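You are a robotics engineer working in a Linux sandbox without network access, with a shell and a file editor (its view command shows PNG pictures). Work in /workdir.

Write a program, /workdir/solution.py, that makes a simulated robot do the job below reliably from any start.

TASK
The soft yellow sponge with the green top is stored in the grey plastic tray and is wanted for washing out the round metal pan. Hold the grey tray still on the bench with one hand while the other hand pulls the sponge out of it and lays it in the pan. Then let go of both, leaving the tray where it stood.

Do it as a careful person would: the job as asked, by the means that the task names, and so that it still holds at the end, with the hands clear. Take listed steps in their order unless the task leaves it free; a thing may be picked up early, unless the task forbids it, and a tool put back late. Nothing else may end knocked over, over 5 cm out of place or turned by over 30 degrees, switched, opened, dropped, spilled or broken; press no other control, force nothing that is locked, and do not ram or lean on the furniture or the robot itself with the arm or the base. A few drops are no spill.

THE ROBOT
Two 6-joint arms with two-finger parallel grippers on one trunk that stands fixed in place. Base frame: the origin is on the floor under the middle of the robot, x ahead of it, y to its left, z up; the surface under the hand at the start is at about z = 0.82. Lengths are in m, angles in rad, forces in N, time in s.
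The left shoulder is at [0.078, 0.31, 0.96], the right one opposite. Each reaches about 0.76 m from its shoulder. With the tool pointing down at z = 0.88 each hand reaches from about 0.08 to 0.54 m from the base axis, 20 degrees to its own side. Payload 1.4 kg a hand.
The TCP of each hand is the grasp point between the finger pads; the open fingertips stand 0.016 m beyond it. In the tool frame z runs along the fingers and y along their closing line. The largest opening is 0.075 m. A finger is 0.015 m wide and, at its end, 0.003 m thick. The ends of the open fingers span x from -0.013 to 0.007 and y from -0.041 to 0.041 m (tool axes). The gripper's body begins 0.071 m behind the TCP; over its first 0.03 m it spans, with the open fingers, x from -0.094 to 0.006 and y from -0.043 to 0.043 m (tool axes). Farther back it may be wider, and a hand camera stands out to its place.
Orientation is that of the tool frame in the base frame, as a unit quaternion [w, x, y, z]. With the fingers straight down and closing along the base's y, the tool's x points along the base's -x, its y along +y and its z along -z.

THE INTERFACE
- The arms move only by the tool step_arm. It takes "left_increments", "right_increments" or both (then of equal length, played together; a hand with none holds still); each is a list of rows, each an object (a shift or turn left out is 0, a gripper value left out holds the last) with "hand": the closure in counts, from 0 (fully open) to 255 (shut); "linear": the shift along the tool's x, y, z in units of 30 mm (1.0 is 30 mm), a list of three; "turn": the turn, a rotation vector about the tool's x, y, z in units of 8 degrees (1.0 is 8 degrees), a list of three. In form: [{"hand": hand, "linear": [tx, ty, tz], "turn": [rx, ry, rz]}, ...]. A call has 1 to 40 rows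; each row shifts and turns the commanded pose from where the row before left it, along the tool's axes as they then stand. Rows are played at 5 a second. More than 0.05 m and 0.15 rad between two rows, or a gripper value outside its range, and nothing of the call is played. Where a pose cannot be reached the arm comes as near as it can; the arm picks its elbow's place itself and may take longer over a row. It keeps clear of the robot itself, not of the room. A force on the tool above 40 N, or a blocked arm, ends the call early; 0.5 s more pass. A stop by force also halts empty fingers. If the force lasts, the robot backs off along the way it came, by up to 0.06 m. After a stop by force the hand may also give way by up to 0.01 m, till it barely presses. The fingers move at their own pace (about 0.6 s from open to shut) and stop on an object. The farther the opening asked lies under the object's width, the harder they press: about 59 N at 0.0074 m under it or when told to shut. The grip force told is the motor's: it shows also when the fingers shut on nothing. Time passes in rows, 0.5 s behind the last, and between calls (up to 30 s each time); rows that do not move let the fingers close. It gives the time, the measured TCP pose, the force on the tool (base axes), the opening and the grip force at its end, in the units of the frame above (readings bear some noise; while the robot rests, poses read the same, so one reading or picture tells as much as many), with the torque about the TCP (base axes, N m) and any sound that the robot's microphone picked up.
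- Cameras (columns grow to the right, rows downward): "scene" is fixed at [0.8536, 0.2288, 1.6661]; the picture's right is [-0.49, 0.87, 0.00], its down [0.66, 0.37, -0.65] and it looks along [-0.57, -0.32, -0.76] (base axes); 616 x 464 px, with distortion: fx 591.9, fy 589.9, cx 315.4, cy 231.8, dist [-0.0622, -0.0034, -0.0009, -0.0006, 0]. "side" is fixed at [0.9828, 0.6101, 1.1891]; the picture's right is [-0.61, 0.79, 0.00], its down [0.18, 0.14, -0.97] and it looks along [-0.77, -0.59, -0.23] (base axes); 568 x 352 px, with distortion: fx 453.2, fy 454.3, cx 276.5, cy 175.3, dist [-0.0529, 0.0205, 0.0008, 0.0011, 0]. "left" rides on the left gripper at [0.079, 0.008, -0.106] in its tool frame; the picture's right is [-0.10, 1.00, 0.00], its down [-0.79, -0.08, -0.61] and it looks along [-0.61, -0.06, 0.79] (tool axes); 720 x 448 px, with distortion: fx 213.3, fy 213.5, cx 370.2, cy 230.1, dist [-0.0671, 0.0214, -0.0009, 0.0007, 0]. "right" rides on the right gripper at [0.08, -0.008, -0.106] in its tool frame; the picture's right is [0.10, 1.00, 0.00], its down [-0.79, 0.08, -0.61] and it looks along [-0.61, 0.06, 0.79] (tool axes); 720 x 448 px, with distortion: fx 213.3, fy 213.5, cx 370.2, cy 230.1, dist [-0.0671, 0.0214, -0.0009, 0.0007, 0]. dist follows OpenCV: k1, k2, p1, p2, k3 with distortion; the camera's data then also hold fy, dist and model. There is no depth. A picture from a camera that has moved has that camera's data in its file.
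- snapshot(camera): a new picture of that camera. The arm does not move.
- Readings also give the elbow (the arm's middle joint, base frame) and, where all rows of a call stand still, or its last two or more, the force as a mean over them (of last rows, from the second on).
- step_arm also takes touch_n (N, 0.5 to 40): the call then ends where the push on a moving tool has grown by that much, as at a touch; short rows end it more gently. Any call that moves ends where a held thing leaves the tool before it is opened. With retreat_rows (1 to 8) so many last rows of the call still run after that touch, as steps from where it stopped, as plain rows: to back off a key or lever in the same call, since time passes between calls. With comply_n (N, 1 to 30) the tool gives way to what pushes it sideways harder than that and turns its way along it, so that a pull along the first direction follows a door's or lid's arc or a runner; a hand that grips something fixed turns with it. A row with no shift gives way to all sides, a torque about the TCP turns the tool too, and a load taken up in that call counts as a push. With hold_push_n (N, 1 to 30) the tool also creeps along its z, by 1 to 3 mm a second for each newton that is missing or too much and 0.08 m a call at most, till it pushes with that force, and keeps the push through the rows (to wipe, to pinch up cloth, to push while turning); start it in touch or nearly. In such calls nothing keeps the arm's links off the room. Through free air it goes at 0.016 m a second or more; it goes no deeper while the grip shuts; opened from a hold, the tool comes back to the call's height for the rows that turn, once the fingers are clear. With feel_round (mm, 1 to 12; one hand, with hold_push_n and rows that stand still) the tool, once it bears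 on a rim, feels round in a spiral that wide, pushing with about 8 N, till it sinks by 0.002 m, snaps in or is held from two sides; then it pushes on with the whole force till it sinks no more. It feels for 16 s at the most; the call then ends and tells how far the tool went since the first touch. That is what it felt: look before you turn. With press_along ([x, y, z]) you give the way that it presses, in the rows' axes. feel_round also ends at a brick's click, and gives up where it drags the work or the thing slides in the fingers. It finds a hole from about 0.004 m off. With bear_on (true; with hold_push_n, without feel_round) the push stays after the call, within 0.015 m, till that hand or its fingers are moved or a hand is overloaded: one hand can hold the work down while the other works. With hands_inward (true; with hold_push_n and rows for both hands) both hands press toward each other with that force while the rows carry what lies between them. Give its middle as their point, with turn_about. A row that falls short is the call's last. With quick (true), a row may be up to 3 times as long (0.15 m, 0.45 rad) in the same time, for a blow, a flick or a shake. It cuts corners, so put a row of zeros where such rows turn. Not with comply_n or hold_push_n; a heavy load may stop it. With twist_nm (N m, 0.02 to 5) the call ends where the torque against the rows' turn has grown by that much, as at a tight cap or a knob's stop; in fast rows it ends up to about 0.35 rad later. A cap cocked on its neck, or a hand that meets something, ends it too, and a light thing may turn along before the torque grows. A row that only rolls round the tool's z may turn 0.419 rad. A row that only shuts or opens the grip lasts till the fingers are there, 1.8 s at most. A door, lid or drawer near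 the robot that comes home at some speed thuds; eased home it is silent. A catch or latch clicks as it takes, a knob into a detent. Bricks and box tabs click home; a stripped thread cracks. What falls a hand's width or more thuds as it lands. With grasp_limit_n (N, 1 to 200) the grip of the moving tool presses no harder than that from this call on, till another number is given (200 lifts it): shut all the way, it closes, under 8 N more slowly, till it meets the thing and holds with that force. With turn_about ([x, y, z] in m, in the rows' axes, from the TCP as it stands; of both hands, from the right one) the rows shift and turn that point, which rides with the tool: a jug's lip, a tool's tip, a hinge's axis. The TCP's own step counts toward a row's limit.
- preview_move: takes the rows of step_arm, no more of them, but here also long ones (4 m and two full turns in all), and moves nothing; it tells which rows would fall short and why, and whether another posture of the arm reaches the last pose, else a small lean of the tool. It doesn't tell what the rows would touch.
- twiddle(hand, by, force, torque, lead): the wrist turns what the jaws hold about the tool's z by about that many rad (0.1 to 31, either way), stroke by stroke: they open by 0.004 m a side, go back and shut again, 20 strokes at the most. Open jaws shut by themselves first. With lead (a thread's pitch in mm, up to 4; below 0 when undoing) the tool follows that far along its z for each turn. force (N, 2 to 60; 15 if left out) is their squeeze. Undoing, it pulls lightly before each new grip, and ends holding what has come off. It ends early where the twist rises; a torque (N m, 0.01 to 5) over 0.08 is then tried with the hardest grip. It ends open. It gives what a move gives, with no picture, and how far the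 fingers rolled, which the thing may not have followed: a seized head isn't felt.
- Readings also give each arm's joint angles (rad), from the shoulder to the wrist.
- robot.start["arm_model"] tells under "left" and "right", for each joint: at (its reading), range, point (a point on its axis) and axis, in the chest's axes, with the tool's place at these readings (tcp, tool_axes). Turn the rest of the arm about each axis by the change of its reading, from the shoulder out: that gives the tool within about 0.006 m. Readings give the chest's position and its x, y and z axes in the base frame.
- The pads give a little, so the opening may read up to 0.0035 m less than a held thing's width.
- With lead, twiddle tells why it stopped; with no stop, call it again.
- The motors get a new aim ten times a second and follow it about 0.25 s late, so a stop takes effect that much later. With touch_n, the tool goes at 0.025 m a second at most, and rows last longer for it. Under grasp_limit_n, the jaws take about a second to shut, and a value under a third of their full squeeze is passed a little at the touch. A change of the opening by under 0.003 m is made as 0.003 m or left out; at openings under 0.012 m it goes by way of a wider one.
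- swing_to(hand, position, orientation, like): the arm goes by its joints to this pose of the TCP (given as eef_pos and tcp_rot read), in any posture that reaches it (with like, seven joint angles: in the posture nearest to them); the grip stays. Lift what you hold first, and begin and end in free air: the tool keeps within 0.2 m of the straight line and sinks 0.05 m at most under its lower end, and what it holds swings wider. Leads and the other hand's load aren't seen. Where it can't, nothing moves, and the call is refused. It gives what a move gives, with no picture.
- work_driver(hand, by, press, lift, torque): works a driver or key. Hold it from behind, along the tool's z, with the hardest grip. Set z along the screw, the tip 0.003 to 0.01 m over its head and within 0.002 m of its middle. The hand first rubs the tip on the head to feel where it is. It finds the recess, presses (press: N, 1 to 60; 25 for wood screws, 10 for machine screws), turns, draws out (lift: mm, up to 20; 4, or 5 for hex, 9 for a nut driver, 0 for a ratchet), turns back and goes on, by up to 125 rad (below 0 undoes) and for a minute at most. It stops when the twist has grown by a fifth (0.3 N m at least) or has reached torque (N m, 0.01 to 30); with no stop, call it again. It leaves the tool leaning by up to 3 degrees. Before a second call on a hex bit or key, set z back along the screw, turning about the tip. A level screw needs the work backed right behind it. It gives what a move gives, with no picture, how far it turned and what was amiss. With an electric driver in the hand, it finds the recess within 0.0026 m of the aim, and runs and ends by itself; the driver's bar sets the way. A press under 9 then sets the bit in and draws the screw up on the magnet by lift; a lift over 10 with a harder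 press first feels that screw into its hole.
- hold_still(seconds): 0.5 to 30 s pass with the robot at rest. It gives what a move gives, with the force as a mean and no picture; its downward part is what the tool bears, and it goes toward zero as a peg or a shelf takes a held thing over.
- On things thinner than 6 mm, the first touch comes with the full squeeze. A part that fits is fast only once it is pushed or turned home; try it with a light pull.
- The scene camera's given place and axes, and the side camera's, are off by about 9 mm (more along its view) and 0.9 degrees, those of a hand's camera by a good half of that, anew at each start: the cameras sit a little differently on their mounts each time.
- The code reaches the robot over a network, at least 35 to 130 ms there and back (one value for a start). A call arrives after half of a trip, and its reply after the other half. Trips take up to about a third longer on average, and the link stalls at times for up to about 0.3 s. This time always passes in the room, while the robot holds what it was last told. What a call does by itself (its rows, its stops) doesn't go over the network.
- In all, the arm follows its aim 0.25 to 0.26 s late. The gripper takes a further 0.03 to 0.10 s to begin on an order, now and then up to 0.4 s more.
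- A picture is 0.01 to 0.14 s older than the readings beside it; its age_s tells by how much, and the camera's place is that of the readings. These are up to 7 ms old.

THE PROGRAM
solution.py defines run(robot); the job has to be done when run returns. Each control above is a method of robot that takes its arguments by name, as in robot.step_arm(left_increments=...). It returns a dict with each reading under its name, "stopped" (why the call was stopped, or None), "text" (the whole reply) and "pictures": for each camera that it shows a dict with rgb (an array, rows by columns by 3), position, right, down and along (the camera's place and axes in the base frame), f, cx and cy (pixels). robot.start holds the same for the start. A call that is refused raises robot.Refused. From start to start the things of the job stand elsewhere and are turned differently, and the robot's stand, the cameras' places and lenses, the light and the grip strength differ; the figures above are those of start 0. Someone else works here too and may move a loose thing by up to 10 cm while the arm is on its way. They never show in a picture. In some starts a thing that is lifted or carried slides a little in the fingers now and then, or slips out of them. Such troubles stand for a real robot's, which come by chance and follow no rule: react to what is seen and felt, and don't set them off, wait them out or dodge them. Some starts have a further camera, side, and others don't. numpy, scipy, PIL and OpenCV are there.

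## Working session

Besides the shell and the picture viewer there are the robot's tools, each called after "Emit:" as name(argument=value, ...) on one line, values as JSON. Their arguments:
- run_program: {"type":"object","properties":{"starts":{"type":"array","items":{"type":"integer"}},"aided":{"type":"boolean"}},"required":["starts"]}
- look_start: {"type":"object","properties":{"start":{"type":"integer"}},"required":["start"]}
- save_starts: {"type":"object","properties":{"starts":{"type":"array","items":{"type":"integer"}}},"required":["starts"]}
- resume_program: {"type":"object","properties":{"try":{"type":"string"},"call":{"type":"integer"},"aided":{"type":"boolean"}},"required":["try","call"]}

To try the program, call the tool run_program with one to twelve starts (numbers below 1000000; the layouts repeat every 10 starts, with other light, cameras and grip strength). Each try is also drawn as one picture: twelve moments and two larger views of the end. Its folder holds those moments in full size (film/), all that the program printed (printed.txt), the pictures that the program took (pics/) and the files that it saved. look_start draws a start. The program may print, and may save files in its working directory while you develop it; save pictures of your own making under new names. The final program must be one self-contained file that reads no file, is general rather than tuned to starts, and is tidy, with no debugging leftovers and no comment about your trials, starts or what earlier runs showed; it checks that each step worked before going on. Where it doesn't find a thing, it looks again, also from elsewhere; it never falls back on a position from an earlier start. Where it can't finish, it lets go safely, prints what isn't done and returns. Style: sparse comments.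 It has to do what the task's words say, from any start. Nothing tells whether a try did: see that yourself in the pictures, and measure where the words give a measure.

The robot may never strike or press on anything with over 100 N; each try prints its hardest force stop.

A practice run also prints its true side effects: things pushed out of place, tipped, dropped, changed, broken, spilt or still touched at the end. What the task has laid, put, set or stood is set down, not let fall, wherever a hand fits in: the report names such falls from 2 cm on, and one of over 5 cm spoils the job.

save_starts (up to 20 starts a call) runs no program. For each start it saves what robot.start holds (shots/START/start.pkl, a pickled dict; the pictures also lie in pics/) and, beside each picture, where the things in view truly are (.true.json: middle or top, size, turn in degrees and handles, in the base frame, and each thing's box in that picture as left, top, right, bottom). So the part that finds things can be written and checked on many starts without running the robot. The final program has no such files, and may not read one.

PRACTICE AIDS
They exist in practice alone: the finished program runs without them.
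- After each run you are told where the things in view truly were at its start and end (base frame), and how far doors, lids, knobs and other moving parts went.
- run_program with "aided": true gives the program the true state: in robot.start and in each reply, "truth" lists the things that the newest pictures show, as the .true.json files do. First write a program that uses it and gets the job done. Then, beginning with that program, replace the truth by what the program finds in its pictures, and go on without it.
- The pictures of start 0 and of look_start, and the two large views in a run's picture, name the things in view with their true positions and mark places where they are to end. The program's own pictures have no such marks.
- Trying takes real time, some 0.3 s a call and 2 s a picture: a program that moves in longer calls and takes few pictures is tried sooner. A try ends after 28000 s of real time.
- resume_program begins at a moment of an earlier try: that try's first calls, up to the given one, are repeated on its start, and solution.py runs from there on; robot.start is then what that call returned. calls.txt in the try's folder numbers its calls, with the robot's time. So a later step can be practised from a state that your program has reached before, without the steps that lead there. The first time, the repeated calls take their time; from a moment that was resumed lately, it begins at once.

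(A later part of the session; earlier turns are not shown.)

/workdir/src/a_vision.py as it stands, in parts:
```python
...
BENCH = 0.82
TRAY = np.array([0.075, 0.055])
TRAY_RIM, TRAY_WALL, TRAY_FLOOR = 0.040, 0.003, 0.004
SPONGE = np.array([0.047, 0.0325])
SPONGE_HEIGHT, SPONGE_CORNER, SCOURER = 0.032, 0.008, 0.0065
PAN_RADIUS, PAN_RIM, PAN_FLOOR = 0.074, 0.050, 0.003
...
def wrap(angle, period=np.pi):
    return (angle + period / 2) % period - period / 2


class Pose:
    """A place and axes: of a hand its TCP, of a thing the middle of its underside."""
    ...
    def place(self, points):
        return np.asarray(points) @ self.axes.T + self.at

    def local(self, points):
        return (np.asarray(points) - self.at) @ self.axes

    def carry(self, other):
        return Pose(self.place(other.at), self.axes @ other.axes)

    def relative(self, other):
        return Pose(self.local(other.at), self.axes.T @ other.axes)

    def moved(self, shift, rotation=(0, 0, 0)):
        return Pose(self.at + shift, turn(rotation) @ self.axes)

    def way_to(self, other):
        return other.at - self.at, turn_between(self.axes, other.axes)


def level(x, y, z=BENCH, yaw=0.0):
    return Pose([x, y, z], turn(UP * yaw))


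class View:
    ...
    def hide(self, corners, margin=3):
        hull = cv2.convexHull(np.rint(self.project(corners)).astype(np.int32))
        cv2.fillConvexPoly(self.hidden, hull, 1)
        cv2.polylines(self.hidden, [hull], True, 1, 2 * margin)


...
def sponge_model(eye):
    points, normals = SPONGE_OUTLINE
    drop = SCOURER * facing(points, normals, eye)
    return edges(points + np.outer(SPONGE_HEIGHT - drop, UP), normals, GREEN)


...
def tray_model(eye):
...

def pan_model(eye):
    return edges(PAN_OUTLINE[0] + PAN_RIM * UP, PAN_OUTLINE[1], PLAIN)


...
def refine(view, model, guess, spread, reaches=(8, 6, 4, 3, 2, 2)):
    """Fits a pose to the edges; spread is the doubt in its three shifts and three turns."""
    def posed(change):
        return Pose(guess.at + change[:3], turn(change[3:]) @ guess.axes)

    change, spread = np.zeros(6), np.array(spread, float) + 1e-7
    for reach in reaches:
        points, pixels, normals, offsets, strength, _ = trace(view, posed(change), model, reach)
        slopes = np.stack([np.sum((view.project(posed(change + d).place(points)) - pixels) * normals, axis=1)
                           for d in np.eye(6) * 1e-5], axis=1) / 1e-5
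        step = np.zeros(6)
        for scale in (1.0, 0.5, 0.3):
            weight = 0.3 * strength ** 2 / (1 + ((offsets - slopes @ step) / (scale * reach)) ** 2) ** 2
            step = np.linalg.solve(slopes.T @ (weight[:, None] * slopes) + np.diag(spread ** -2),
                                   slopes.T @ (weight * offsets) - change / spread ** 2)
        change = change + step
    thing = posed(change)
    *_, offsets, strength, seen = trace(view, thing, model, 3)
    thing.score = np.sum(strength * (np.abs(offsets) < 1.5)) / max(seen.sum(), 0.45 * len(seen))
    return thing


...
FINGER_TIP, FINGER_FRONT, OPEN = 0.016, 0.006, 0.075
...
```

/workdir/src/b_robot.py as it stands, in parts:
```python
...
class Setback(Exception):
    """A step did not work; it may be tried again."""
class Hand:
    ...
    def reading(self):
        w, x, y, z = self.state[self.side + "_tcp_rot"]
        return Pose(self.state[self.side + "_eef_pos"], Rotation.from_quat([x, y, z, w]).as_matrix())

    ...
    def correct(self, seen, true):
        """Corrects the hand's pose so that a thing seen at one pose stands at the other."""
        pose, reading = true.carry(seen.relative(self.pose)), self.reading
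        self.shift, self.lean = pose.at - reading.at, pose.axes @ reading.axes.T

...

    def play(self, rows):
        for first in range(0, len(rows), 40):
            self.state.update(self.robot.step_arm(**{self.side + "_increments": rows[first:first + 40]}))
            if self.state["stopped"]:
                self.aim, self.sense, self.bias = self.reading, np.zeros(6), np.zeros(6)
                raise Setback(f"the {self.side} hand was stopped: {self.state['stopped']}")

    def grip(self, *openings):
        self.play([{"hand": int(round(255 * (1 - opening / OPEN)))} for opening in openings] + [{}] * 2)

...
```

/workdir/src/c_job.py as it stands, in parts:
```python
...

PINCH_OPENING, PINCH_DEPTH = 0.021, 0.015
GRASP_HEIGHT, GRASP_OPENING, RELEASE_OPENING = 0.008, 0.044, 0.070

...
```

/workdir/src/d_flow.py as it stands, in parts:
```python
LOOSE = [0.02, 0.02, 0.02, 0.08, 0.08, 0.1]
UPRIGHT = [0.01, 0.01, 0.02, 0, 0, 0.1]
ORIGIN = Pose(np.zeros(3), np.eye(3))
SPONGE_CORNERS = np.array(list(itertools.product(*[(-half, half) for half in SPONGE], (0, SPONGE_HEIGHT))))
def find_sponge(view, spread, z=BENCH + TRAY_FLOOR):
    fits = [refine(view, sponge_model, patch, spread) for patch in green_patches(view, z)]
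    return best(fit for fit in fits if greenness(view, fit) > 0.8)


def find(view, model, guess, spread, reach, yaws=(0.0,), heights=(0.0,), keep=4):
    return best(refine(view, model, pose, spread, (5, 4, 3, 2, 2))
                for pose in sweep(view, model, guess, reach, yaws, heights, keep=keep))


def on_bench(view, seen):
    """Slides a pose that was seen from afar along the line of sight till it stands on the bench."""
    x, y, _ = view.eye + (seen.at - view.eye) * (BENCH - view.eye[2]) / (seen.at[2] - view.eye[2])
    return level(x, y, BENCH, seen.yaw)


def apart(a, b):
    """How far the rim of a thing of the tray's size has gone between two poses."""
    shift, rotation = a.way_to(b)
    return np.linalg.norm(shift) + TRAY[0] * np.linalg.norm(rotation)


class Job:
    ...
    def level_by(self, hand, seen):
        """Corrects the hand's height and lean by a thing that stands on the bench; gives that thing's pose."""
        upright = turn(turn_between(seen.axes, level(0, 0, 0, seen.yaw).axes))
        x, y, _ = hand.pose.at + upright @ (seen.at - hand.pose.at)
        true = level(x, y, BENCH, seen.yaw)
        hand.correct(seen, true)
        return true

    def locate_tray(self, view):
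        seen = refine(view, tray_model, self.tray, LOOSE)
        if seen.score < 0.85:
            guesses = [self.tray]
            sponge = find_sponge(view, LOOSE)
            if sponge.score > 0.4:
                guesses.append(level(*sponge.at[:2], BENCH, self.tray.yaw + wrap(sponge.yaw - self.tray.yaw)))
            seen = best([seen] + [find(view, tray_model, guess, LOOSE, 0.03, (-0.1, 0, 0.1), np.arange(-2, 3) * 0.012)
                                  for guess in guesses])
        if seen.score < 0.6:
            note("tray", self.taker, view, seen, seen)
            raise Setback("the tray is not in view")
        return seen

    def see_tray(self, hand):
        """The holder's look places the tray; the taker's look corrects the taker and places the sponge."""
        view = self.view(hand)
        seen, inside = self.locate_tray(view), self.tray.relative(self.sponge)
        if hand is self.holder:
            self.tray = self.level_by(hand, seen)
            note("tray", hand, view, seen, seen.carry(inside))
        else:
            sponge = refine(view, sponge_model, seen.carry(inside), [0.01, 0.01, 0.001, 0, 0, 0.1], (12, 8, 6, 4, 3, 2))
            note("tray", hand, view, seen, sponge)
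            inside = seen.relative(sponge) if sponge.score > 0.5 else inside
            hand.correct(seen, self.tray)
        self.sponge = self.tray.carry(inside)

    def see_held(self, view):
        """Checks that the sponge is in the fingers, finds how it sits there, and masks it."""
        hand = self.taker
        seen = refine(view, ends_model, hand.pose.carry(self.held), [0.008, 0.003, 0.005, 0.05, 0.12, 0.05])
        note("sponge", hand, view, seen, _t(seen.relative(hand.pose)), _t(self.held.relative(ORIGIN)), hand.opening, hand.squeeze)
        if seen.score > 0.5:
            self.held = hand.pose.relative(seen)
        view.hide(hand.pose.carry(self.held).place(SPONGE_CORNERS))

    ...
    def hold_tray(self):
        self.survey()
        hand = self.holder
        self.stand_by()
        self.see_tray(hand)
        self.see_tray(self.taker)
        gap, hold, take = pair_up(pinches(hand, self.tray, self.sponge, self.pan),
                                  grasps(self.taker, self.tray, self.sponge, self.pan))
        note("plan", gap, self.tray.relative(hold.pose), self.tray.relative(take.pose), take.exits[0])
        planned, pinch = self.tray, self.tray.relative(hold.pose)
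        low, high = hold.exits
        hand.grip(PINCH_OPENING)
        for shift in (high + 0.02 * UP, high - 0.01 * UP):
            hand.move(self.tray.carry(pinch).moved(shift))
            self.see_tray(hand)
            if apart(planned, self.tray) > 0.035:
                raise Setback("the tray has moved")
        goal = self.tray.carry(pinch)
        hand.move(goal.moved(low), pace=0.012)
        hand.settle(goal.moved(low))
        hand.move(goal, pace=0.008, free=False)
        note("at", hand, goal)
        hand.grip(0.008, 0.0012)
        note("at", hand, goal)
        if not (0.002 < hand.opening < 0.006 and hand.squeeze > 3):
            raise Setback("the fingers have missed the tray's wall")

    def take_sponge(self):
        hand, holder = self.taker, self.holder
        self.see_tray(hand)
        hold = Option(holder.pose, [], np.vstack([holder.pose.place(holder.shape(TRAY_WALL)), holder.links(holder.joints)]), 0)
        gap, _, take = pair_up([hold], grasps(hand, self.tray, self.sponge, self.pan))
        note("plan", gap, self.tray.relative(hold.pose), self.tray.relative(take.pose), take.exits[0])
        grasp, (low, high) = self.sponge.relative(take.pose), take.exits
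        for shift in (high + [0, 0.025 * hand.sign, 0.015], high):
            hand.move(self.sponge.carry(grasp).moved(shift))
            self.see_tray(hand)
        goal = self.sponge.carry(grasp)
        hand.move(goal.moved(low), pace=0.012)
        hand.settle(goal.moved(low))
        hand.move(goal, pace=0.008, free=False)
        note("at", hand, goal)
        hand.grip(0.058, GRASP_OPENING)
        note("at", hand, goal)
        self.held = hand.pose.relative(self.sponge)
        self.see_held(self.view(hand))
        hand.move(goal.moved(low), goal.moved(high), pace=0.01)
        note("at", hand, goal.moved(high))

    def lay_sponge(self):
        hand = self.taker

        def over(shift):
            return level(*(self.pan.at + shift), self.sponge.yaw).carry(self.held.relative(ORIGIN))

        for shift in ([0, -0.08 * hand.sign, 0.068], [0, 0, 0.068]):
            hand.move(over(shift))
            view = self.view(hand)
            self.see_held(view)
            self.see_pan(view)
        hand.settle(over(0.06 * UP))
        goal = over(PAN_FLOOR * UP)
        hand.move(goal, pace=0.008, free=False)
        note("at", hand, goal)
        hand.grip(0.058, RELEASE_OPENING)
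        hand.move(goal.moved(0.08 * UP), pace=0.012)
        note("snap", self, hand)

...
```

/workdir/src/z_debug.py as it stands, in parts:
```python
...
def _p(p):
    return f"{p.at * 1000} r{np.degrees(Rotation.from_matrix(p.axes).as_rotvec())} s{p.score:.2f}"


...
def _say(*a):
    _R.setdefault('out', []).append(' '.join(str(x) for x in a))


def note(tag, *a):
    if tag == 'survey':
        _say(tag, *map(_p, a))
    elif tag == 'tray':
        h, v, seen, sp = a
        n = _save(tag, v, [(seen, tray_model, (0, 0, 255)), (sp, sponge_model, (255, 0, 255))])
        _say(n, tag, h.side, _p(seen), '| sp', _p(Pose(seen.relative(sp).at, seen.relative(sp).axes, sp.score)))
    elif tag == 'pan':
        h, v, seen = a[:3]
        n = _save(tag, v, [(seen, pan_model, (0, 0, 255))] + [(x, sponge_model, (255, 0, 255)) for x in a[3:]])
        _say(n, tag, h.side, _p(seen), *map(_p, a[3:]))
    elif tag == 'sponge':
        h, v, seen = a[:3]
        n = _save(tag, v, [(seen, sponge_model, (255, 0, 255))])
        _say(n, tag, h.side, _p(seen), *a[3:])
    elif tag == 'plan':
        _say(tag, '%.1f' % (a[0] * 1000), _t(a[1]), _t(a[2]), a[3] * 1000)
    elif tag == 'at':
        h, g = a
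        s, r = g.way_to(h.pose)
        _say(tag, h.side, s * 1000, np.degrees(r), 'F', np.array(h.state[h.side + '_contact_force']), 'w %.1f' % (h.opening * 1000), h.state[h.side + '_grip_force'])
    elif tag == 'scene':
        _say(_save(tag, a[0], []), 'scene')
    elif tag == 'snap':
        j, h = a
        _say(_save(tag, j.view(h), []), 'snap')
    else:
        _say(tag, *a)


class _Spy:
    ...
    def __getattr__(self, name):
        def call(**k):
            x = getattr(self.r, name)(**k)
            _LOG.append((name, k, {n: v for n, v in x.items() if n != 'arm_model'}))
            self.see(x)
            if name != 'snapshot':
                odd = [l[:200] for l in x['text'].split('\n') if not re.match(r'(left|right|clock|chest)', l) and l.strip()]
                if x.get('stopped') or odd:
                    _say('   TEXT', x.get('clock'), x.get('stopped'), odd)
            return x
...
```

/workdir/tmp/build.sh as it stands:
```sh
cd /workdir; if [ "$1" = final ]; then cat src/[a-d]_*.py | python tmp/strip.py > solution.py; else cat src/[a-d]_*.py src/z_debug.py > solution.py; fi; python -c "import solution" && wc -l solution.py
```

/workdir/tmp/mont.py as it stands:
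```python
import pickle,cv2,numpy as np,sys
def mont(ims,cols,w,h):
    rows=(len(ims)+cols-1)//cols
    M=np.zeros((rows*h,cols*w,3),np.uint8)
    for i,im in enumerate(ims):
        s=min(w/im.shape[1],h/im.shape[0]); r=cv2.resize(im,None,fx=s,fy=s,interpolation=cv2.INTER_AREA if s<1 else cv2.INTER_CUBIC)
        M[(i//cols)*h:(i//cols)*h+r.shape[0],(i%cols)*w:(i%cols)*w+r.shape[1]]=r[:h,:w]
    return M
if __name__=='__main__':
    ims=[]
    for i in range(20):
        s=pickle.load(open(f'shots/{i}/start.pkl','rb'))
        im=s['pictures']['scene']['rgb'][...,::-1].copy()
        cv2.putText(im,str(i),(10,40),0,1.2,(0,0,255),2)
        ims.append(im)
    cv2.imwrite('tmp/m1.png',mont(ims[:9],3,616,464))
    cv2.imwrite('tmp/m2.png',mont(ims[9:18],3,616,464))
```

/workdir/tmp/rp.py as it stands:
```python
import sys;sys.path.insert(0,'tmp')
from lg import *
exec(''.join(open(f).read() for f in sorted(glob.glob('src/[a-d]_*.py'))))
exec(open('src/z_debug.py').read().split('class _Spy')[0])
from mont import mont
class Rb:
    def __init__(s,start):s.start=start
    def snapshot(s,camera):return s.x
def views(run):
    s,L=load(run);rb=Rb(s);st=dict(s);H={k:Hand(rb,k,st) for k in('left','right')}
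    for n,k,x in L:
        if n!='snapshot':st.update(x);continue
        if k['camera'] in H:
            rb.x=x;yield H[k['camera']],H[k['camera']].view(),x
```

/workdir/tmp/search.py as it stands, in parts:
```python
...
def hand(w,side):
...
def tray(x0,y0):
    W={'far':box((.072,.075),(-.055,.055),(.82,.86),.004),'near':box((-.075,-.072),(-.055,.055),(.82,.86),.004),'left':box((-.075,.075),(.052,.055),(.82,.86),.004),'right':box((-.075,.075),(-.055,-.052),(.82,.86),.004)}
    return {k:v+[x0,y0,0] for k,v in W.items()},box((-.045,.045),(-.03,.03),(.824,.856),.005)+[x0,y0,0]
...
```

```bash
cd /workdir; tail -n 60 runs/009_start*/notes.txt | cut -c1-190
```

```text
==> runs/009_start0/notes.txt <==
   TRUTH parts tray [392. 120. 840.] 0.0 0 
   TRUTH sponge [393. 120. 840.]   0.856
   TRUTH soil pan [ 418. -186.  845.] -18.0 0 
survey [398.5 116.3 829.4] r[ 0.   0.  -0.2] s0.99 [395.  114.9 816. ] r[-0.  -0.   0.4] s0.84 [ 430.  -188.5  831.4] r[-0.  0. -0.] s1.00
1 tray left [402.2 114.5 823. ] r[-1.1 -0.5  2.6] s0.94 | sp [0. 0. 4.] r[-0. -0.  0.] s0.00
2 tray right [403.7 149.9 843.7] r[ 5.6 -2.7 -2.9] s0.98 | sp [1.8 0.5 4.1] r[-0.  -0.1 -1. ] s1.00
plan 15.7 [-47.5  53.5  38.9] [ -0.   0. -56.] [ 1.7  0.5 35.2] [ -1.    9.  -15.1] [ 7.3 -5.5 36. ]
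3 tray left [396.1 113.4 823.8] r[-1.5  0.2  2.1] s0.84 | sp [1.8 0.5 4.1] r[-0.  -0.1 -1. ] s0.00
4 tray left [395.9 116.6 819. ] r[-1.1  1.1  1.1] s0.77 | sp [1.8 0.5 4.1] r[-0.  -0.1 -1. ] s0.00
at left [-0.1 -1.1 -0.8] [-0.1  0.3 -0. ] F [-0.2 -0.1  2.1] w 21.2 0.0
   TRUTH sponge [390. 115. 841.]   0.856
at left [-0.2 -1.6 -1. ] [-0.2  0.3 -0.1] F [1.  1.1 1.2] w 3.2 59.6
5 tray right [400.9 116.6 819.4] r[0.3 0.2 2.1] s0.98 | sp [ 0.1 -2.3  4. ] r[-0.  -0.1 -5.4] s1.00
plan 13.1 [-47.7  51.9  37.9] [ -0.1  -0.2 -55.7] [ 0.  -2.2 35.2] [ -5.4   9.  -15.1] [ 6.7 -6.2 36. ]
6 tray right [399.9 113.  825.7] r[-1.5  1.2  0.1] s0.99 | sp [-0.8 -2.3  3.9] r[-0.  -0.1 -5.4] s1.00
   TRUTH parts tray [391. 118. 840.] -1.0 0 
7 tray right [396.7 120.1 819.5] r[-0.4 -0.   1.5] s0.96 | sp [-1.  -2.5  3.8] r[-0.  -0.1 -5.2] s1.00
at right [ 0.2  0.5 -3.7] [-0.2  0.2  0.1] F [1.7 2.1 2.2] w 75.0 0.1
   TRUTH sponge [390. 119. 841.]   0.859
   TEXT 31.2 stopped in row 3 (right hand): the held thing left the tool; the commanded pose is now the measured one ['stopped in row 3 (right hand): the held thing left the tool; the comman
setback the right hand was stopped: stopped in row 3 (right hand): the held thing left the tool; the commanded pose is now the measured one
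8 snap
9 scene

==> runs/009_start1/notes.txt <==
   TRUTH parts tray [452.  70. 840.] 0.0 0 
   TRUTH sponge [453.  70. 840.]   0.856
   TRUTH soil pan [ 432. -317.  845.] 1.0 0 
survey [445.7  63.1 824.5] r[ 0.   0.  -0.9] s0.97 [443.9  62.  817.2] r[ 0.   0.  -0.1] s0.99 [ 424.1 -330.5  815.2] r[ 0. -0.  0.] s1.00
1 tray left [440.2  85.6 799.2] r[ 4.7  4.  -3.7] s0.89 | sp [0. 0. 4.] r[-0. -0. -0.] s0.00
2 tray right [448.4  64.9 807.1] r[-1.4  2.6  1.1] s0.93 | sp [1.6 0.3 4.4] r[ 0.   0.  -0.9] s1.00
plan 15.9 [-73.5  27.5  38.9] [-90.   0. -56.] [21.7 -0.  35.5] [ -0.9   9.  -29. ] [ 6.8 -6.3 36. ]
3 tray left [466.8  66.9 838.8] r[-0.9 -3.4 -3.1] s0.75 | sp [1.6 0.3 4.4] r[ 0.   0.  -0.9] s0.00
4 tray left [459.3  57.2 812.2] r[-2.6 -0.4 -2.8] s0.78 | sp [1.6 0.3 4.4] r[ 0.   0.  -0.9] s0.00
at left [ 0.8 -0.2  0.9] [0.2 0.1 0.1] F [-0.3  0.7  1.6] w 21.1 0.1
at left [ 0.8 -1.3  0.1] [-0.4 -0.1  0.3] F [ 1.4 -0.1  2.2] w 3.2 53.2
5 tray right [452.7  71.2 820.4] r[ 0.2 -0.1 -3.4] s0.90 | sp [ 1.4 -0.5  4.5] r[ 0.  0. -2.] s1.00
plan 15.5 [-72.7  26.2  39. ] [-89.7   0.2 -56.4] [21.4 -1.2 35.5] [ -2.   9. -29.] [ 6.7 -6.3 36. ]
6 tray right [451.9  64.4 823.4] r[-0.3 -0.3 -3.3] s0.92 | sp [ 2.7 -0.6  3.7] r[ 0.   0.  -1.6] s0.98
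7 tray right [457.6  63.5 820.3] r[ 0.6  0.2 -2.1] s0.79 | sp [ 0.4 -0.7  3.8] r[ 0.  0. -2.] s1.00
at right [ 2.2 -0.8  1.8] [ 0.2 -0.3 -0.3] F [0.  0.  2.5] w 75.0 0.1
   TRUTH sponge [452.  71. 841.]   0.858
at right [ 3.6 -0.3  2.4] [ 0.  -0.7 -0.3] F [-3.6 -5.6  0.8] w 44.0 4.2
8 sponge right [459.2  62.9 823.4] r[-2.6 -0.4 -3.2] s0.82 [23.8 -3.3 33.5] [ -1.8  11.7 -29.1] [23.7 -0.  33.4] [ -0.2   9.1 -29.7] 0.044 4.2
   TRUTH sponge [454.  54. 887.]   0.906
at right [ 0.1 -1.9 -5.1] [-0.3  0.1 -0.4] F [4.1 4.6 0.5] w 43.9 3.5
   TRUTH sponge [ 421. -238.  906.]   0.925
9 sponge right [ 426.3 -241.9  887.4] r[-1.  -0.1 -4.6] s0.83 [24.3 -4.5 35.6] [ -1.6  12.6 -28.8] [23.8 -3.3 33.5] [ -1.8  11.7 -29.1] 0.0439 4.0
10 pan right [ 431.6 -320.   820.9] r[ 0.6 -0.4  0. ] s0.98
   TRUTH sponge [ 426. -317.  907.]   0.925
11 sponge right [ 431.9 -320.   887.6] r[-0.3 -0.3 -5. ] s0.90 [24.4 -4.5 35. ] [ -1.7  12.7 -28.3] [24.3 -4.5 35.6] [ -1.6  12.6 -28.8] 0.0439 3.8
12 pan right [ 434.7 -320.1  818.9] r[-0.1  0.2 -0. ] s0.94
   TRUTH sponge [ 429. -317.  899.]   0.916
   TRUTH sponge [ 428. -319.  842.]   0.859
at right [-1.4 -0.2 -0.7] [-0.1 -0.1  0.3] F [-0.6  0.1  2.1] w 44.0 3.8
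   TRUTH sponge [ 429. -320.  840.]   0.856
13 snap

==> runs/009_start2/notes.txt <==
   TRUTH parts tray [397.  70. 840.] 0.0 0 
   TRUTH sponge [398.  70. 840.]   0.856
   TRUTH soil pan [ 400. -136.  845.] 137.0 0 
survey [410.5  88.1 819.7] r[-0.   0.  -1.3] s1.00 [403.5  93.2 801.2] r[-0.  -0.   1.1] s0.80 [ 411.  -119.4  808.5] r[-0. -0.  0.] s0.87
1 tray left [392.2  71.6 812.9] r[ 1.   2.2 -0.5] s0.93 | sp [-0.  0.  4.] r[0. 0. 0.] s0.00
2 tray right [411.1  87.7 832. ] r[ 3.1 -2.  -4.4] s0.97 | sp [1.4 0.3 4.3] r[-0.  -0.1 -1.1] s1.00
plan 18.1 [-73.5  27.5  38.9] [-90.   0. -56.] [ 1.4  0.3 35.1] [-1.1  9.  -8.1] [ 7.  -5.9 36. ]
3 tray left [400.2  66.5 823.4] r[-0.2 -0.9 -0.8] s0.89 | sp [1.4 0.3 4.3] r[-0.  -0.1 -1.1] s0.00
4 tray left [399.3  68.4 820.6] r[-0.2  0.  -0.2] s0.82 | sp [1.4 0.3 4.3] r[-0.  -0.1 -1.1] s0.00
at left [-0.1  1.4  1. ] [-0.1  0.2  0.1] F [-0.2 -0.4  1.3] w 20.9 0.1
   TRUTH sponge [402.  70. 840.]   0.856
at left [-0.3  1.6  0.1] [-0.2 -0.2  0.2] F [-0.1  0.   1.9] w 3.3 60.3
5 tray right [398.7  69.1 819.4] r[ 0.4 -0.  -0.3] s0.97 | sp [6.  1.2 4.5] r[-0.  -0.1 -0.4] s1.00
plan 22.9 [-73.8  29.1  39. ] [-89.8   0.2 -56.2] [ 5.9  1.2 35.3] [-0.3  9.  -8.1] [ 7.1 -5.7 36. ]
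6 tray right [398.3  63.8 818.7] r[-1.7  1.1 -1. ] s0.92 | sp [4.1 0.6 4.7] r[-0.  -0.1  0.3] s1.00
7 tray right [397.4  70.7 820.7] r[0.3 1.1 0.9] s0.90 | sp [3.  0.1 4.7] r[-0.  -0.1 -0.4] s1.00
at right [ 0.2 -1.1  0.1] [-0.   0.1 -0.1] F [6.5 5.5 0.6] w 75.0 0.1
   TRUTH sponge [401.  71. 841.]   0.859
   TEXT 39.2 stopped in row 3 (right hand): the held thing left the tool; the commanded pose is now the measured one ['stopped in row 3 (right hand): the held thing left the tool; the comman
setback the right hand was stopped: stopped in row 3 (right hand): the held thing left the tool; the commanded pose is now the measured one
8 snap
9 scene

==> runs/009_start3/notes.txt <==
   TRUTH parts tray [430. 103. 840.] 0.0 0 
   TRUTH sponge [431. 103. 840.]   0.856
   TRUTH soil pan [ 401. -177.  845.] 103.0 0 
survey [422.  111.7 827. ] r[-0.   0.  -2.9] s0.89 [417.1 118.4 812.9] r[-0.   0.  -1.6] s0.96 [ 391.4 -178.8  833.4] r[-0.  0. -0.] s0.92
1 tray left [435.4 102.3 819. ] r[ 0.9 -0.4  0.8] s0.90 | sp [-0. -0.  4.] r[-0.  0.  0.] s0.00
2 tray right [427.1  95.7 808.2] r[-2.5  1.9  2.4] s0.96 | sp [1.6 0.4 4.3] r[ 0.   0.1 -1.2] s1.00
plan 10.9 [-47.5  53.5  38.9] [ -0.   0. -56.] [11.6  0.1 35.3] [ -1.2   9.  -28.9] [ 7.2 -5.8 36. ]
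3 tray left [433.5  97.9 820.6] r[-1.1  0.4  1. ] s0.84 | sp [1.6 0.4 4.3] r[ 0.   0.1 -1.2] s0.00
4 tray left [434.6 102.5 820.3] r[-0.1  0.3  1.1] s0.70 | sp [1.6 0.4 4.3] r[ 0.   0.1 -1.2] s0.00
at left [-0.7 -1.2  1.5] [-0.2  0.1 -0.2] F [-0.2 -0.1  2. ] w 20.5 0.1
at left [-0.8 -1.6  1.4] [-0.2  0.1 -0.1] F [-0.9 -0.8  2.4] w 3.2 50.7
5 tray right [434.4  98.9 819.9] r[-0.1  0.2  0.9] s0.94 | sp [1.3 0.6 4.3] r[ 0.   0.1 -1. ] s1.00
plan 11.0 [-48.4  51.9  40.3] [ -0.1  -0.2 -55.9] [11.3  0.4 35.4] [ -1.    9.  -28.9] [ 7.2 -5.7 36. ]
6 tray right [436.1 101.  820.8] r[ 0.2 -0.7  1.2] s0.96 | sp [0.7 0.2 4.3] r[ 0.   0.1 -0.8] s1.00
7 tray right [433.  103.3 821. ] r[0.2 0.1 1.4] s0.85 | sp [ 1.6 -0.1  3.9] r[ 0.   0.1 -1.1] s1.00
at right [-0.1 -0.3  1.1] [ 0.4 -0.7  0.1] F [ 0.5 -0.3  1.3] w 75.0 0.0
   TRUTH sponge [431. 106. 841.]   0.858
   TEXT 36.1 stopped in row 3 (right hand): the held thing left the tool; the commanded pose is now the measured one ['stopped in row 3 (right hand): the held thing left the tool; the comman
setback the right hand was stopped: stopped in row 3 (right hand): the held thing left the tool; the commanded pose is now the measured one
8 snap
9 scene
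```

```bash
cd /workdir; python - <<'E'
import cv2,sys;sys.path.insert(0,'tmp')
from mont import mont
ims=[cv2.imread(f'runs/009_start{s}/v0{n}_tray.jpg')[0:560,300:1300] for s,n in((1,3),(1,4),(3,4),(1,7))]
cv2.imwrite('tmp/m1.png',mont(ims,2,900,504))
E
```

```text
(no output)
```

View /workdir/tmp/m1.png

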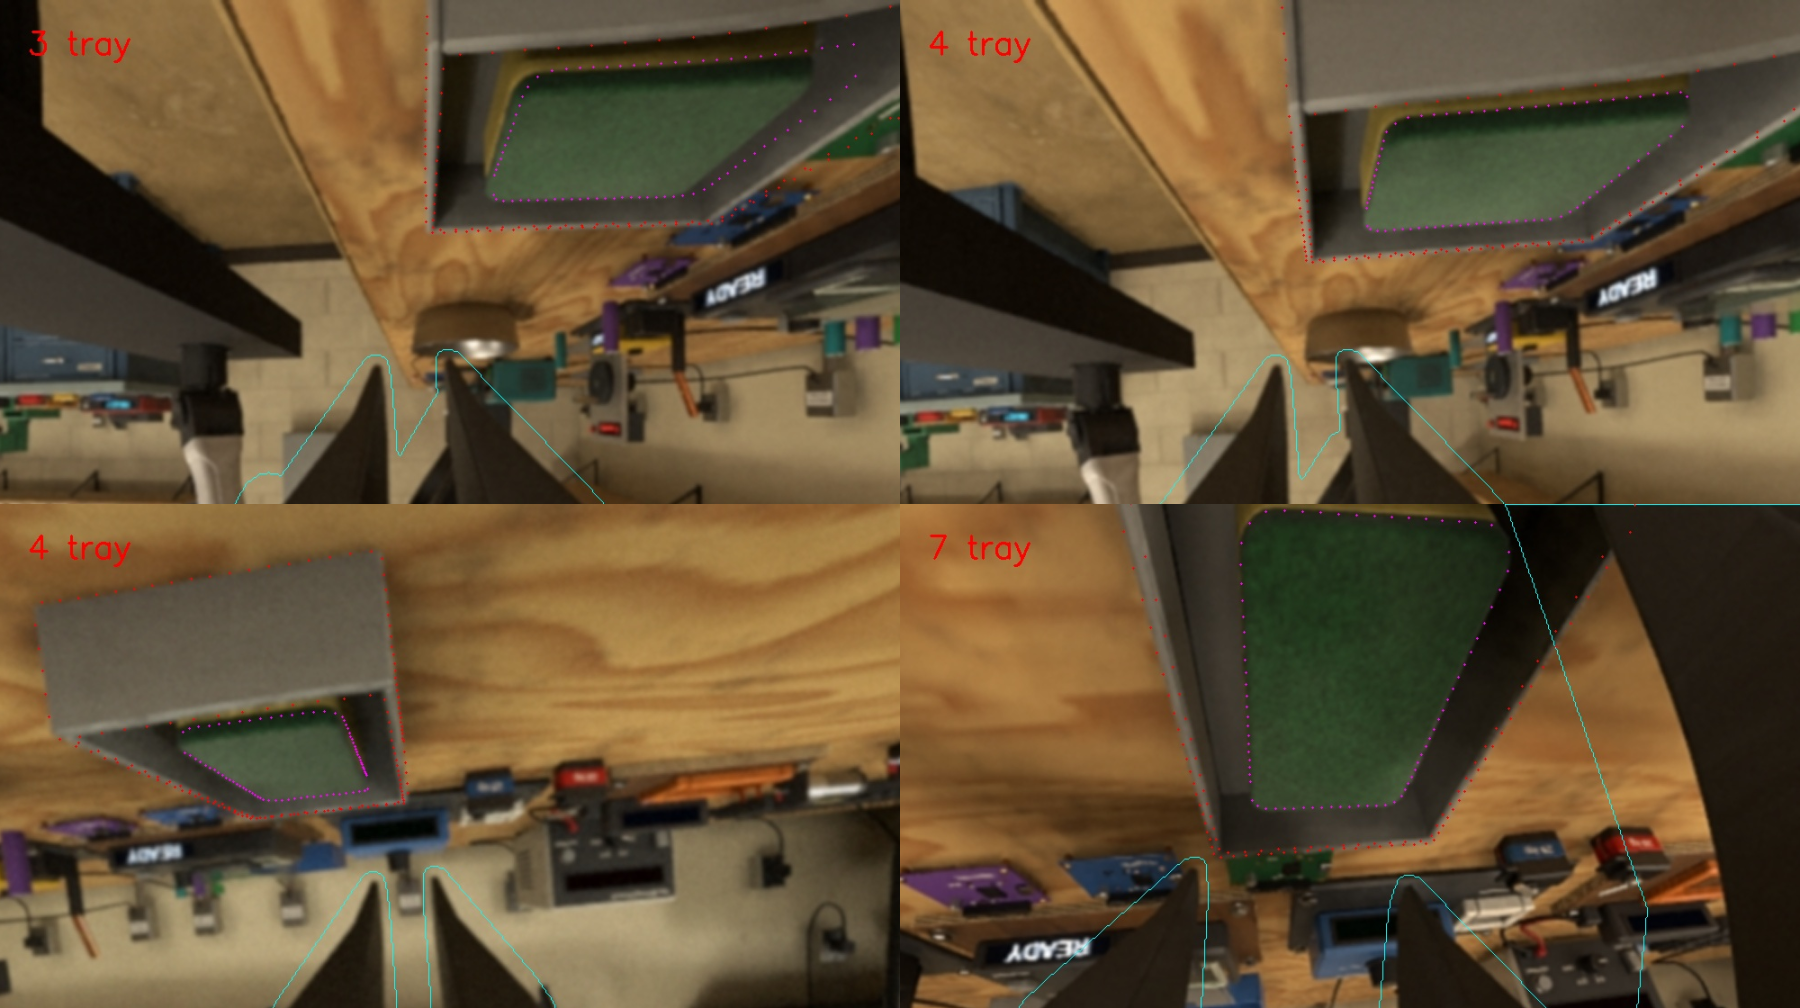

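```bash
cd /workdir; python - <<'E'
s=open('src/a_vision.py').read()
s=s.replace('''def pan_model(eye):''','''def stored_model(sponge):
    """The edges of a sponge at this pose in the tray that the tray's walls do not hide."""
    def model(eye):
        points, along, across, cue = sponge_model(sponge.local(eye))
        points = sponge.place(points)
        crossing = points + (eye - points) * (TRAY_RIM - points[:, 2:]) / (eye[2] - points[:, 2:])
        shown = np.all(np.abs(crossing[:, :2]) < TRAY - 1.5 * TRAY_WALL, axis=1)
        return points[shown], along[shown] @ sponge.axes.T, across[shown] @ sponge.axes.T, cue[shown]
    return model


def filled_model(sponge):
    return lambda eye: [np.concatenate(column) for column in zip(tray_model(eye), stored_model(sponge)(eye))]


def pan_model(eye):''')
s=s.replace("max(seen.sum(), 0.45 * len(seen))","max(seen.sum(), 0.45 * len(seen), 12)")
open('src/a_vision.py','w').write(s)
s=open('src/d_flow.py').read()
s=s.replace('''def on_bench(''','''def find_tray(view, guess, inside):
    """Fits the tray with the sponge in it; gives the tray's pose and the sponge's pose in the tray."""
    def with_sponge(tray):
        shifted = refine(view, stored_model(inside), tray, [0.01, 0.01, 0, 0, 0, 0.1], WIDE)
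        lying = tray.relative(shifted.carry(inside)) if shifted.score > 0.6 else inside
        return refine(view, filled_model(lying), tray, LOOSE, (3, 2, 2)), lying

    guesses = [guess]
    sponge = find_sponge(view, LOOSE)
    if sponge.score > 0.4:
        yaw = guess.yaw + wrap(sponge.yaw - guess.carry(inside).yaw)
        guesses.append(level(*sponge.at[:2], BENCH, yaw))
    starts = guesses + [refine(view, stored_model(inside), pose, LOOSE, WIDE) for pose in guesses]
    fits = [with_sponge(refine(view, model, pose, LOOSE)) for pose in starts for model in (filled_model(inside), tray_model)]
    if max(fit.score for fit, _ in fits) < 0.8:
        fits += [with_sponge(find(view, tray_model, pose, LOOSE, 0.03, (-0.1, 0, 0.1), np.arange(-2, 3) * 0.012))
                 for pose in guesses]
    return max(fits, key=lambda fit: fit[0].score - 3 * apart(fit[1], inside))


def on_bench(''')
s=s.replace("ORIGIN =","WIDE = (24, 16, 10, 6, 4, 3, 2)\nORIGIN =")
s=s[:s.index('    def locate_tray')]+'''    def see_tray(self, hand):
        """The holder's look places the tray; the taker's look corrects the taker."""
        view = self.view(hand)
        seen, inside = find_tray(view, self.tray, self.tray.relative(self.sponge))
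        note("tray", hand, view, seen, seen.carry(inside))
        if seen.score < 0.6:
            raise Setback("the tray is not in view")
        if hand is self.holder:
            self.tray = self.level_by(hand, seen)
        else:
            hand.correct(seen, self.tray)
        self.sponge = self.tray.carry(inside)

'''+s[s.index('    def see_held'):]
s=s.replace("hand.grip(0.008, 0.0012)","hand.grip(0, 6)\n        note('at', hand, goal)\n        hand.grip(0, PINCH_FORCE)")
s=s.replace("hand.grip(0.058, GRASP_OPENING)","hand.grip(0, GRASP_FORCE)").replace("hand.grip(0.058, RELEASE_OPENING)","hand.grip(RELEASE_OPENING)")
open('src/d_flow.py','w').write(s)
s=open('src/b_robot.py').read()
s=s.replace("def play(self, rows):","def play(self, rows, **options):").replace('rows[first:first + 40]}))','rows[first:first + 40]}, **options))')
s=s.replace('''    def grip(self, *openings):
        self.play([{"hand": int(round(255 * (1 - opening / OPEN)))} for opening in openings] + [{}] * 2)''','''    def grip(self, opening, force=200):
        self.play([{"hand": int(round(255 * (1 - opening / OPEN)))}] + [{}] * (8 if force < 200 else 2),
                  grasp_limit_n=force)''')
open('src/b_robot.py','w').write(s)
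s=open('src/c_job.py').read()
s=s.replace("PINCH_OPENING, PINCH_DEPTH = 0.021, 0.015\nGRASP_HEIGHT, GRASP_OPENING, RELEASE_OPENING = 0.008, 0.044, 0.070",
"PINCH_OPENING, PINCH_DEPTH, PINCH_FORCE = 0.021, 0.015, 12\nGRASP_HEIGHT, GRASP_FORCE, RELEASE_OPENING = 0.008, 7, 0.070")
open('src/c_job.py','w').write(s)
s=open('src/z_debug.py').read()
s=s.replace("""_say(n, tag, h.side, _p(seen), '| sp', _p(Pose(seen.relative(sp).at, seen.relative(sp).axes, sp.score)))""","""_say(n, tag, h.side[0], _p(seen), '| sp', seen.relative(sp).at[:2] * 1000, '%.1f' % np.degrees(seen.relative(sp).yaw))""")
s=s.replace("['parts","['parts").replace("odd = [l[:200]","odd = [l[:160]").replace("_say('   TEXT', x.get('clock'), x.get('stopped'), odd)","_say('   TEXT', x.get('clock'), odd)")
open('src/z_debug.py','w').write(s)
E
cat > tmp/t9.py <<'E'
exec(open('tmp/rp.py').read())
import time
rng=np.random.default_rng(0)
for run in sys.argv[1:]:
    print(run)
    off={}
    for i,(h,v,x) in enumerate(views(run)):
        T={t['name']:t for t in x['truth']}
        if 'parts tray' not in T or 'sponge' not in T or h.opening<0.015 or (h.side=='right' and h.opening<.072) or T['sponge']['centre'][1]<-0.03 or (h.side=='left' and h.reading.at[2]<.885):continue
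        W=level(*T['parts tray']['centre'][:2],BENCH,np.radians(T['parts tray']['yaw']));out=[];t0=time.time()
        for k in range(6):
            g=W.moved(np.r_[rng.normal(0,.012,2),0]*(k>0),[0,0,rng.normal(0,.03)*(k>0)]) if h.side not in off else W.moved(rng.normal(0,.006,3),rng.normal(0,.025,3))
            t,ins=find_tray(v,g,level(0,0,.004));true=W.carry(t.relative(h.pose));s,r=h.reading.way_to(true)
            out.append(np.r_[s*1000,np.degrees(r),t.score*100,ins.at[:2]*1000])
            if k==0:t_=t
        out=np.array(out);h.correct(t_,W);off[h.side]=1
        print(' ',i+1,h.side[0],np.median(out,0),'spread',np.ptp(out,axis=0),(np.array(T['sponge']['centre'])-T['parts tray']['centre'])[:2]*1000,'%.1fs'%((time.time()-t0)/6))
E
python tmp/t9.py 006 008 009_start1 009_start2 009_start3
```

```text
006
  1 l [-3.9  3.5 -0.4  1.1  0.6 -2.8 95.7  1.4 -1.3] spread [0.3 0.2 0.7 0.1 0.  0.1 1.4 1.4 0.2] [1. 0.] 0.2s
  2 r [  2.8 -17.7  -7.2  -5.6   2.8   2.9  99.8   2.1   0.9] spread [0. 0. 0. 0. 0. 0. 0. 0. 0.] [1. 0.] 0.2s
  3 l [ 1.9  3.3 -0.7  0.2 -1.9 -1.4 97.1  1.5 -1.4] spread [0. 0. 0. 0. 0. 0. 0. 0. 0.] [1. 0.] 0.2s
  4 l [ 1.9  4.3 -0.7 -0.2 -2.3 -1.1 78.9  2.2 -4.8] spread [0.2 0.8 0.5 0.3 0.  0.1 1.1 0.8 3.5] [1. 0.] 0.1s
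  7 r [  1.8 -17.4  -8.   -5.6   2.7   3.   93.2   1.4   0.2] spread [0.  0.1 0.1 0.  0.  0.  0.  0.  0. ] [1. 0.] 0.2s
  8 r [ -0.1 -16.3 -12.6  -3.9   1.1   3.8  86.    0.4  -0.1] spread [0. 0. 0. 0. 0. 0. 0. 0. 0.] [ 1. -1.] 0.2s
  9 r [-18.7 -38.1 -37.1  -5.1   3.6   4.   37.1   0.    0. ] spread [ 9.7  6.8 34.2  7.1  3.2  0.7  8.   0.   0. ] [ 1. -1.] 0.3s
008
  1 l [-3.6  4.4 -0.6  1.   0.5 -2.7 94.7  1.3 -1.2] spread [0.4 0.2 0.7 0.1 0.  0.1 1.3 1.7 0.1] [1. 0.] 0.2s
  2 r [  2.7 -17.7  -7.1  -5.7   2.8   2.9  99.7   2.2   0.9] spread [0. 0. 0. 0. 0. 0. 0. 0. 0.] [1. 0.] 0.2s
  3 l [-4.1  1.8 -1.7  3.6  0.2 -1.1 92.3  1.4 -1.5] spread [0. 0. 0. 0. 0. 0. 0. 0. 0.] [1. 0.] 0.2s
  4 l [-5.   1.8 -2.1  3.5 -0.5 -1.3 80.8  0.4 -2.1] spread [0.2 0.3 0.5 0.1 0.1 0.  0.9 0.3 0.3] [1. 0.] 0.2s
  7 r [  2.6 -19.   -9.7  -5.1   2.8   2.9  93.7  -4.7  -6.2] spread [0. 0. 0. 0. 0. 0. 0. 0. 0.] [-6. -7.] 0.2s
  8 r [  1.4 -17.4 -14.3  -3.2   1.8   3.7  91.2  -5.6  -7. ] spread [0.1 0.3 0.2 0.1 0.1 0.  0.4 0.1 0.3] [-6. -7.] 0.2s
  9 r [  3.3 -19.3 -12.8  -3.6   1.8   3.4  89.9  -5.6  -7.2] spread [0.1 0.5 0.5 0.4 0.1 0.1 1.3 0.2 0.2] [-6. -7.] 0.2s
  10 r [  4.  -19.3 -13.1  -4.3   1.7   3.3  88.5  -5.6  -7.8] spread [0. 0. 0. 0. 0. 0. 0. 0. 0.] [-6. -7.] 0.2s
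  11 r [  5.  -17.8 -11.6  -4.9   1.5   3.1  87.7  -6.   -3.9] spread [0.  0.1 0.1 0.1 0.  0.1 0.4 0.  0.1] [-7. -3.] 0.2s
009_start1
  1 l [-6.4 -4.5  9.3 -4.6 -4.   3.7 93.8  1.4 -1.6] spread [13.5  1.3  1.7  0.6  1.8  0.4 20.7  7.9  0.7] [1. 0.] 0.3s
  2 r [-5.5  1.9  7.2  1.5 -2.4 -1.1 95.   1.9  0.5] spread [0. 0. 0. 0. 0. 0. 0. 0. 0.] [1. 0.] 0.2s
  3 l [-9.7  2.6  5.  -1.  -0.7  3.4 90.5  1.7 -1.6] spread [0. 0. 0. 0. 0. 0. 0. 0. 0.] [1. 0.] 0.2s
  4 l [-8.3  3.6  6.  -1.2 -0.3  3.  86.2  2.  -1.6] spread [0.  0.  0.  0.  0.  0.  0.  0.1 0. ] [1. 0.] 0.2s
  5 r [-6.2  2.   6.4  1.5 -2.6 -1.  88.7  1.2 -0.3] spread [0.  0.  0.1 0.  0.  0.  0.  0.  0. ] [ 0. -1.] 0.2s
  6 r [-5.3  5.   4.7  1.4 -2.3 -0.6 91.4  0.3 -0.4] spread [0. 0. 0. 0. 0. 0. 0. 0. 0.] [ 0. -1.] 0.2s
  7 r [-2.8  3.3  3.2  1.7 -2.2 -1.2 86.8  0.6 -0.9] spread [0.5 0.  0.1 0.  0.1 0.  0.1 0.4 0. ] [ 0. -1.] 0.2s
009_start2
  1 l [-2.6  1.2  3.9 -1.  -2.2  0.5 96.3  1.3 -1.4] spread [0. 0. 0. 0. 0. 0. 0. 0. 0.] [1. 0.] 0.2s
  2 r [  0.3 -11.5  -4.4  -3.3   2.2   4.4  98.9   1.7   0.5] spread [0. 0. 0. 0. 0. 0. 0. 0. 0.] [1. 0.] 0.2s
  3 l [-1.4  2.6  2.3 -0.8 -1.1  0.7 92.5  1.5 -1.6] spread [0.4 0.3 0.5 0.2 0.2 0.  1.5 0.5 0.6] [1. 0.] 0.2s
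  4 l [-2.6  1.3  1.3 -0.5 -1.4  0.1 86.4  1.5  0.9] spread [0.6 1.4 1.3 0.1 0.3 0.2 6.5 0.9 2.1] [1. 0.] 0.1s
  5 r [ -0.4 -11.1  -3.4  -3.6   2.1   4.3  93.1   6.1   1.5] spread [0. 0. 0. 0. 0. 0. 0. 0. 0.] [5. 1.] 0.2s
  6 r [  1.1 -10.   -3.9  -1.5   1.7   5.1  89.1   5.5   0.6] spread [1.9 0.7 0.9 0.4 0.5 0.1 4.1 1.1 0.5] [5. 1.] 0.2s
  7 r [ -1.1 -11.2  -3.1  -2.4   0.5   4.   82.3   3.1   0.3] spread [ 5.9  1.3  2.1  1.3  1.1  0.3 10.2  4.4  0.3] [5. 1.] 0.2s
009_start3
  1 l [-3.1  3.9 -0.1 -0.8  0.3 -0.8 93.1  1.3 -1.4] spread [0. 0. 0. 0. 0. 0. 0. 0. 0.] [1. 0.] 0.2s
  2 r [-6.6  2.4  5.4  2.5 -1.9 -2.5 97.   1.7  0.5] spread [0. 0. 0. 0. 0. 0. 0. 0. 0.] [1. 0.] 0.2s
  3 l [-5.   0.6  0.6  1.1 -0.4 -0.1 93.8  1.9 -1.8] spread [0. 0. 0. 0. 0. 0. 0. 0. 0.] [1. 0.] 0.2s
  4 l [-7.1 -1.3  1.7  1.6 -0.3  0.1 78.2  2.3 -2.6] spread [0. 0. 0. 0. 0. 0. 0. 0. 0.] [1. 0.] 0.3s
  5 r [-7.   2.2  4.1  2.9 -2.1 -2.5 91.5  1.1  0.2] spread [0.1 0.1 0.2 0.  0.  0.  0.  0.  0.1] [ 1. -1.] 0.2s
  6 r [-7.3  3.2  4.4  2.5 -1.7 -2.6 90.3 -0.   0.1] spread [1.4 0.1 0.3 0.1 0.6 0.  0.5 1.  0.2] [ 1. -1.] 0.2s
  7 r [-4.4  2.9  4.   2.1 -1.5 -3.  85.2  1.1 -0.1] spread [0. 0. 0. 0. 0. 0. 0. 0. 0.] [ 1. -1.] 0.1s
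```

```bash
cd /workdir; sed -i 's/SPONGE_HEIGHT, SPONGE_CORNER, SCOURER = 0.032, 0.008, 0.0065/SPONGE_HEIGHT, SPONGE_CORNER, SCOURER = 0.033, 0.008, 0.0075/' src/a_vision.py; python - <<'E'
s=open('/workdir/src/d_flow.py').read()
s=s.replace('''    if max(fit.score for fit, _ in fits) < 0.8:
        fits += [with_sponge(find(view, tray_model, pose, LOOSE, 0.03, (-0.1, 0, 0.1), np.arange(-2, 3) * 0.012))
                 for pose in guesses]''','''    if max(fit.score for fit, _ in fits) < 0.85:
        fits += [with_sponge(find(view, model, pose, LOOSE, 0.03, (-0.1, 0, 0.1), np.arange(-2, 3) * 0.012))
                 for pose in guesses for model in (filled_model(inside), tray_model)]''')
open('/workdir/src/d_flow.py','w').write(s)
E
python tmp/t9.py 008 009_start1 009_start3 | cut -c1-140; sh tmp/build.sh
```

```text
008
  1 l [-4.   5.  -0.6  0.9  0.4 -2.8 97.9  1.2 -0.9] spread [0.7 0.4 1.3 0.2 0.1 0.1 1.3 1.9 0.4] [1. 0.] 0.2s
  2 r [  2.2 -18.2  -7.6  -5.5   2.6   2.9  99.7   1.6   0.3] spread [0.  0.  0.1 0.  0.  0.  0.  0.1 0. ] [1. 0.] 0.2s
  3 l [-4.7  2.2 -1.8  3.5  0.1 -1.  91.3  0.7 -0.9] spread [0.1 0.2 0.2 0.1 0.  0.  0.  0.2 0. ] [1. 0.] 0.2s
  4 l [-5.8  1.6 -1.1  3.6 -0.3 -1.2 84.8  1.3 -2.3] spread [0. 0. 0. 0. 0. 0. 0. 0. 0.] [1. 0.] 0.4s
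  7 r [  1.9 -19.5  -9.1  -5.1   2.7   2.8  92.8  -4.9  -6.5] spread [0. 0. 0. 0. 0. 0. 0. 0. 0.] [-6. -7.] 0.2s
  8 r [  1.2 -17.2 -14.   -3.4   1.7   3.7  89.   -5.8  -7. ] spread [0.1 0.1 0.3 0.1 0.1 0.  1.3 0.2 0.1] [-6. -7.] 0.2s
  9 r [  3.1 -19.  -12.3  -3.9   1.7   3.4  90.9  -5.7  -7.3] spread [0.1 0.6 0.4 0.4 0.1 0.1 1.8 0.3 0.5] [-6. -7.] 0.2s
  10 r [  3.8 -19.2 -12.7  -4.5   1.6   3.3  86.2  -5.8  -7.8] spread [0.  0.1 0.1 0.1 0.  0.  0.  0.1 0. ] [-6. -7.] 0.2s
  11 r [  4.7 -17.5 -11.   -5.4   1.4   2.9  82.3  -6.   -3.8] spread [0.  0.1 0.  0.1 0.  0.  0.4 0.  0.1] [-7. -3.] 0.4s
009_start1
  1 l [-7.1 -3.4  8.8 -5.  -4.2  3.7 93.4  1.2 -0.9] spread [0.1 0.1 0.1 0.  0.  0.  0.4 0.1 0. ] [1. 0.] 0.3s
  2 r [-6.1  1.3  7.4  1.6 -2.6 -1.1 95.   1.8  0.2] spread [0. 0. 0. 0. 0. 0. 0. 0. 0.] [1. 0.] 0.2s
  3 l [-9.9  3.5  5.3 -1.3 -0.7  3.4 90.6  1.4 -1.6] spread [0.6 0.5 0.7 0.1 0.2 0.2 0.  0.6 0.1] [1. 0.] 0.2s
  4 l [-8.6  4.9  6.4 -1.6 -0.2  2.9 86.2  1.5 -1.3] spread [0.  0.  0.  0.  0.  0.  0.5 0.  0. ] [1. 0.] 0.2s
  5 r [-7.   1.9  7.1  1.5 -2.7 -1.1 89.   1.2 -0.4] spread [0.  0.  0.1 0.  0.  0.  0.  0.  0. ] [ 0. -1.] 0.2s
  6 r [-2.9  4.3  4.3  1.7 -2.2 -0.7 90.   1.5 -0.9] spread [1.4 0.6 0.5 0.3 0.  0.1 0.7 1.3 0.4] [ 0. -1.] 0.2s
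  7 r [-3.3  3.9  4.3  1.1 -2.5 -1.3 86.8  0.6 -0.9] spread [0.  0.  0.  0.  0.  0.  0.6 0.  0. ] [ 0. -1.] 0.2s
009_start3
  1 l [-3.3  4.8 -0.5 -1.   0.2 -0.8 94.4  1.2 -0.9] spread [0.  0.  0.1 0.  0.  0.  0.  0.1 0. ] [1. 0.] 0.2s
  2 r [-7.2  1.7  5.1  2.7 -2.1 -2.4 97.   1.3  0.1] spread [0.2 0.2 0.3 0.1 0.  0.  0.  0.3 0. ] [1. 0.] 0.2s
  3 l [-4.7  3.5 -0.3  0.1 -0.4 -0.9 93.8  1.1 -1.2] spread [0.  0.2 0.3 0.1 0.  0.1 0.2 0.1 0.1] [1. 0.] 0.2s
  4 l [-4.9  1.6 -1.3  0.  -0.7 -1.  79.2 -0.2 -1.5] spread [0.4 0.4 0.7 0.3 0.  0.1 0.5 1.2 0.8] [1. 0.] 0.4s
  5 r [-8.1  2.4  5.2  2.7 -2.3 -2.6 91.4  1.2  0.2] spread [0.1 0.1 0.1 0.  0.  0.  0.1 0.  0. ] [ 1. -1.] 0.2s
  6 r [-7.5  3.2  5.   2.5 -1.6 -2.7 91.1 -0.   0.1] spread [0.7 0.1 0.2 0.1 0.2 0.  1.  0.6 0.1] [ 1. -1.] 0.2s
  7 r [-4.9  3.4  4.7  1.6 -1.7 -3.2 87.5  1.  -0.2] spread [0. 0. 0. 0. 0. 0. 0. 0. 0.] [ 1. -1.] 0.2s
952 solution.py
```

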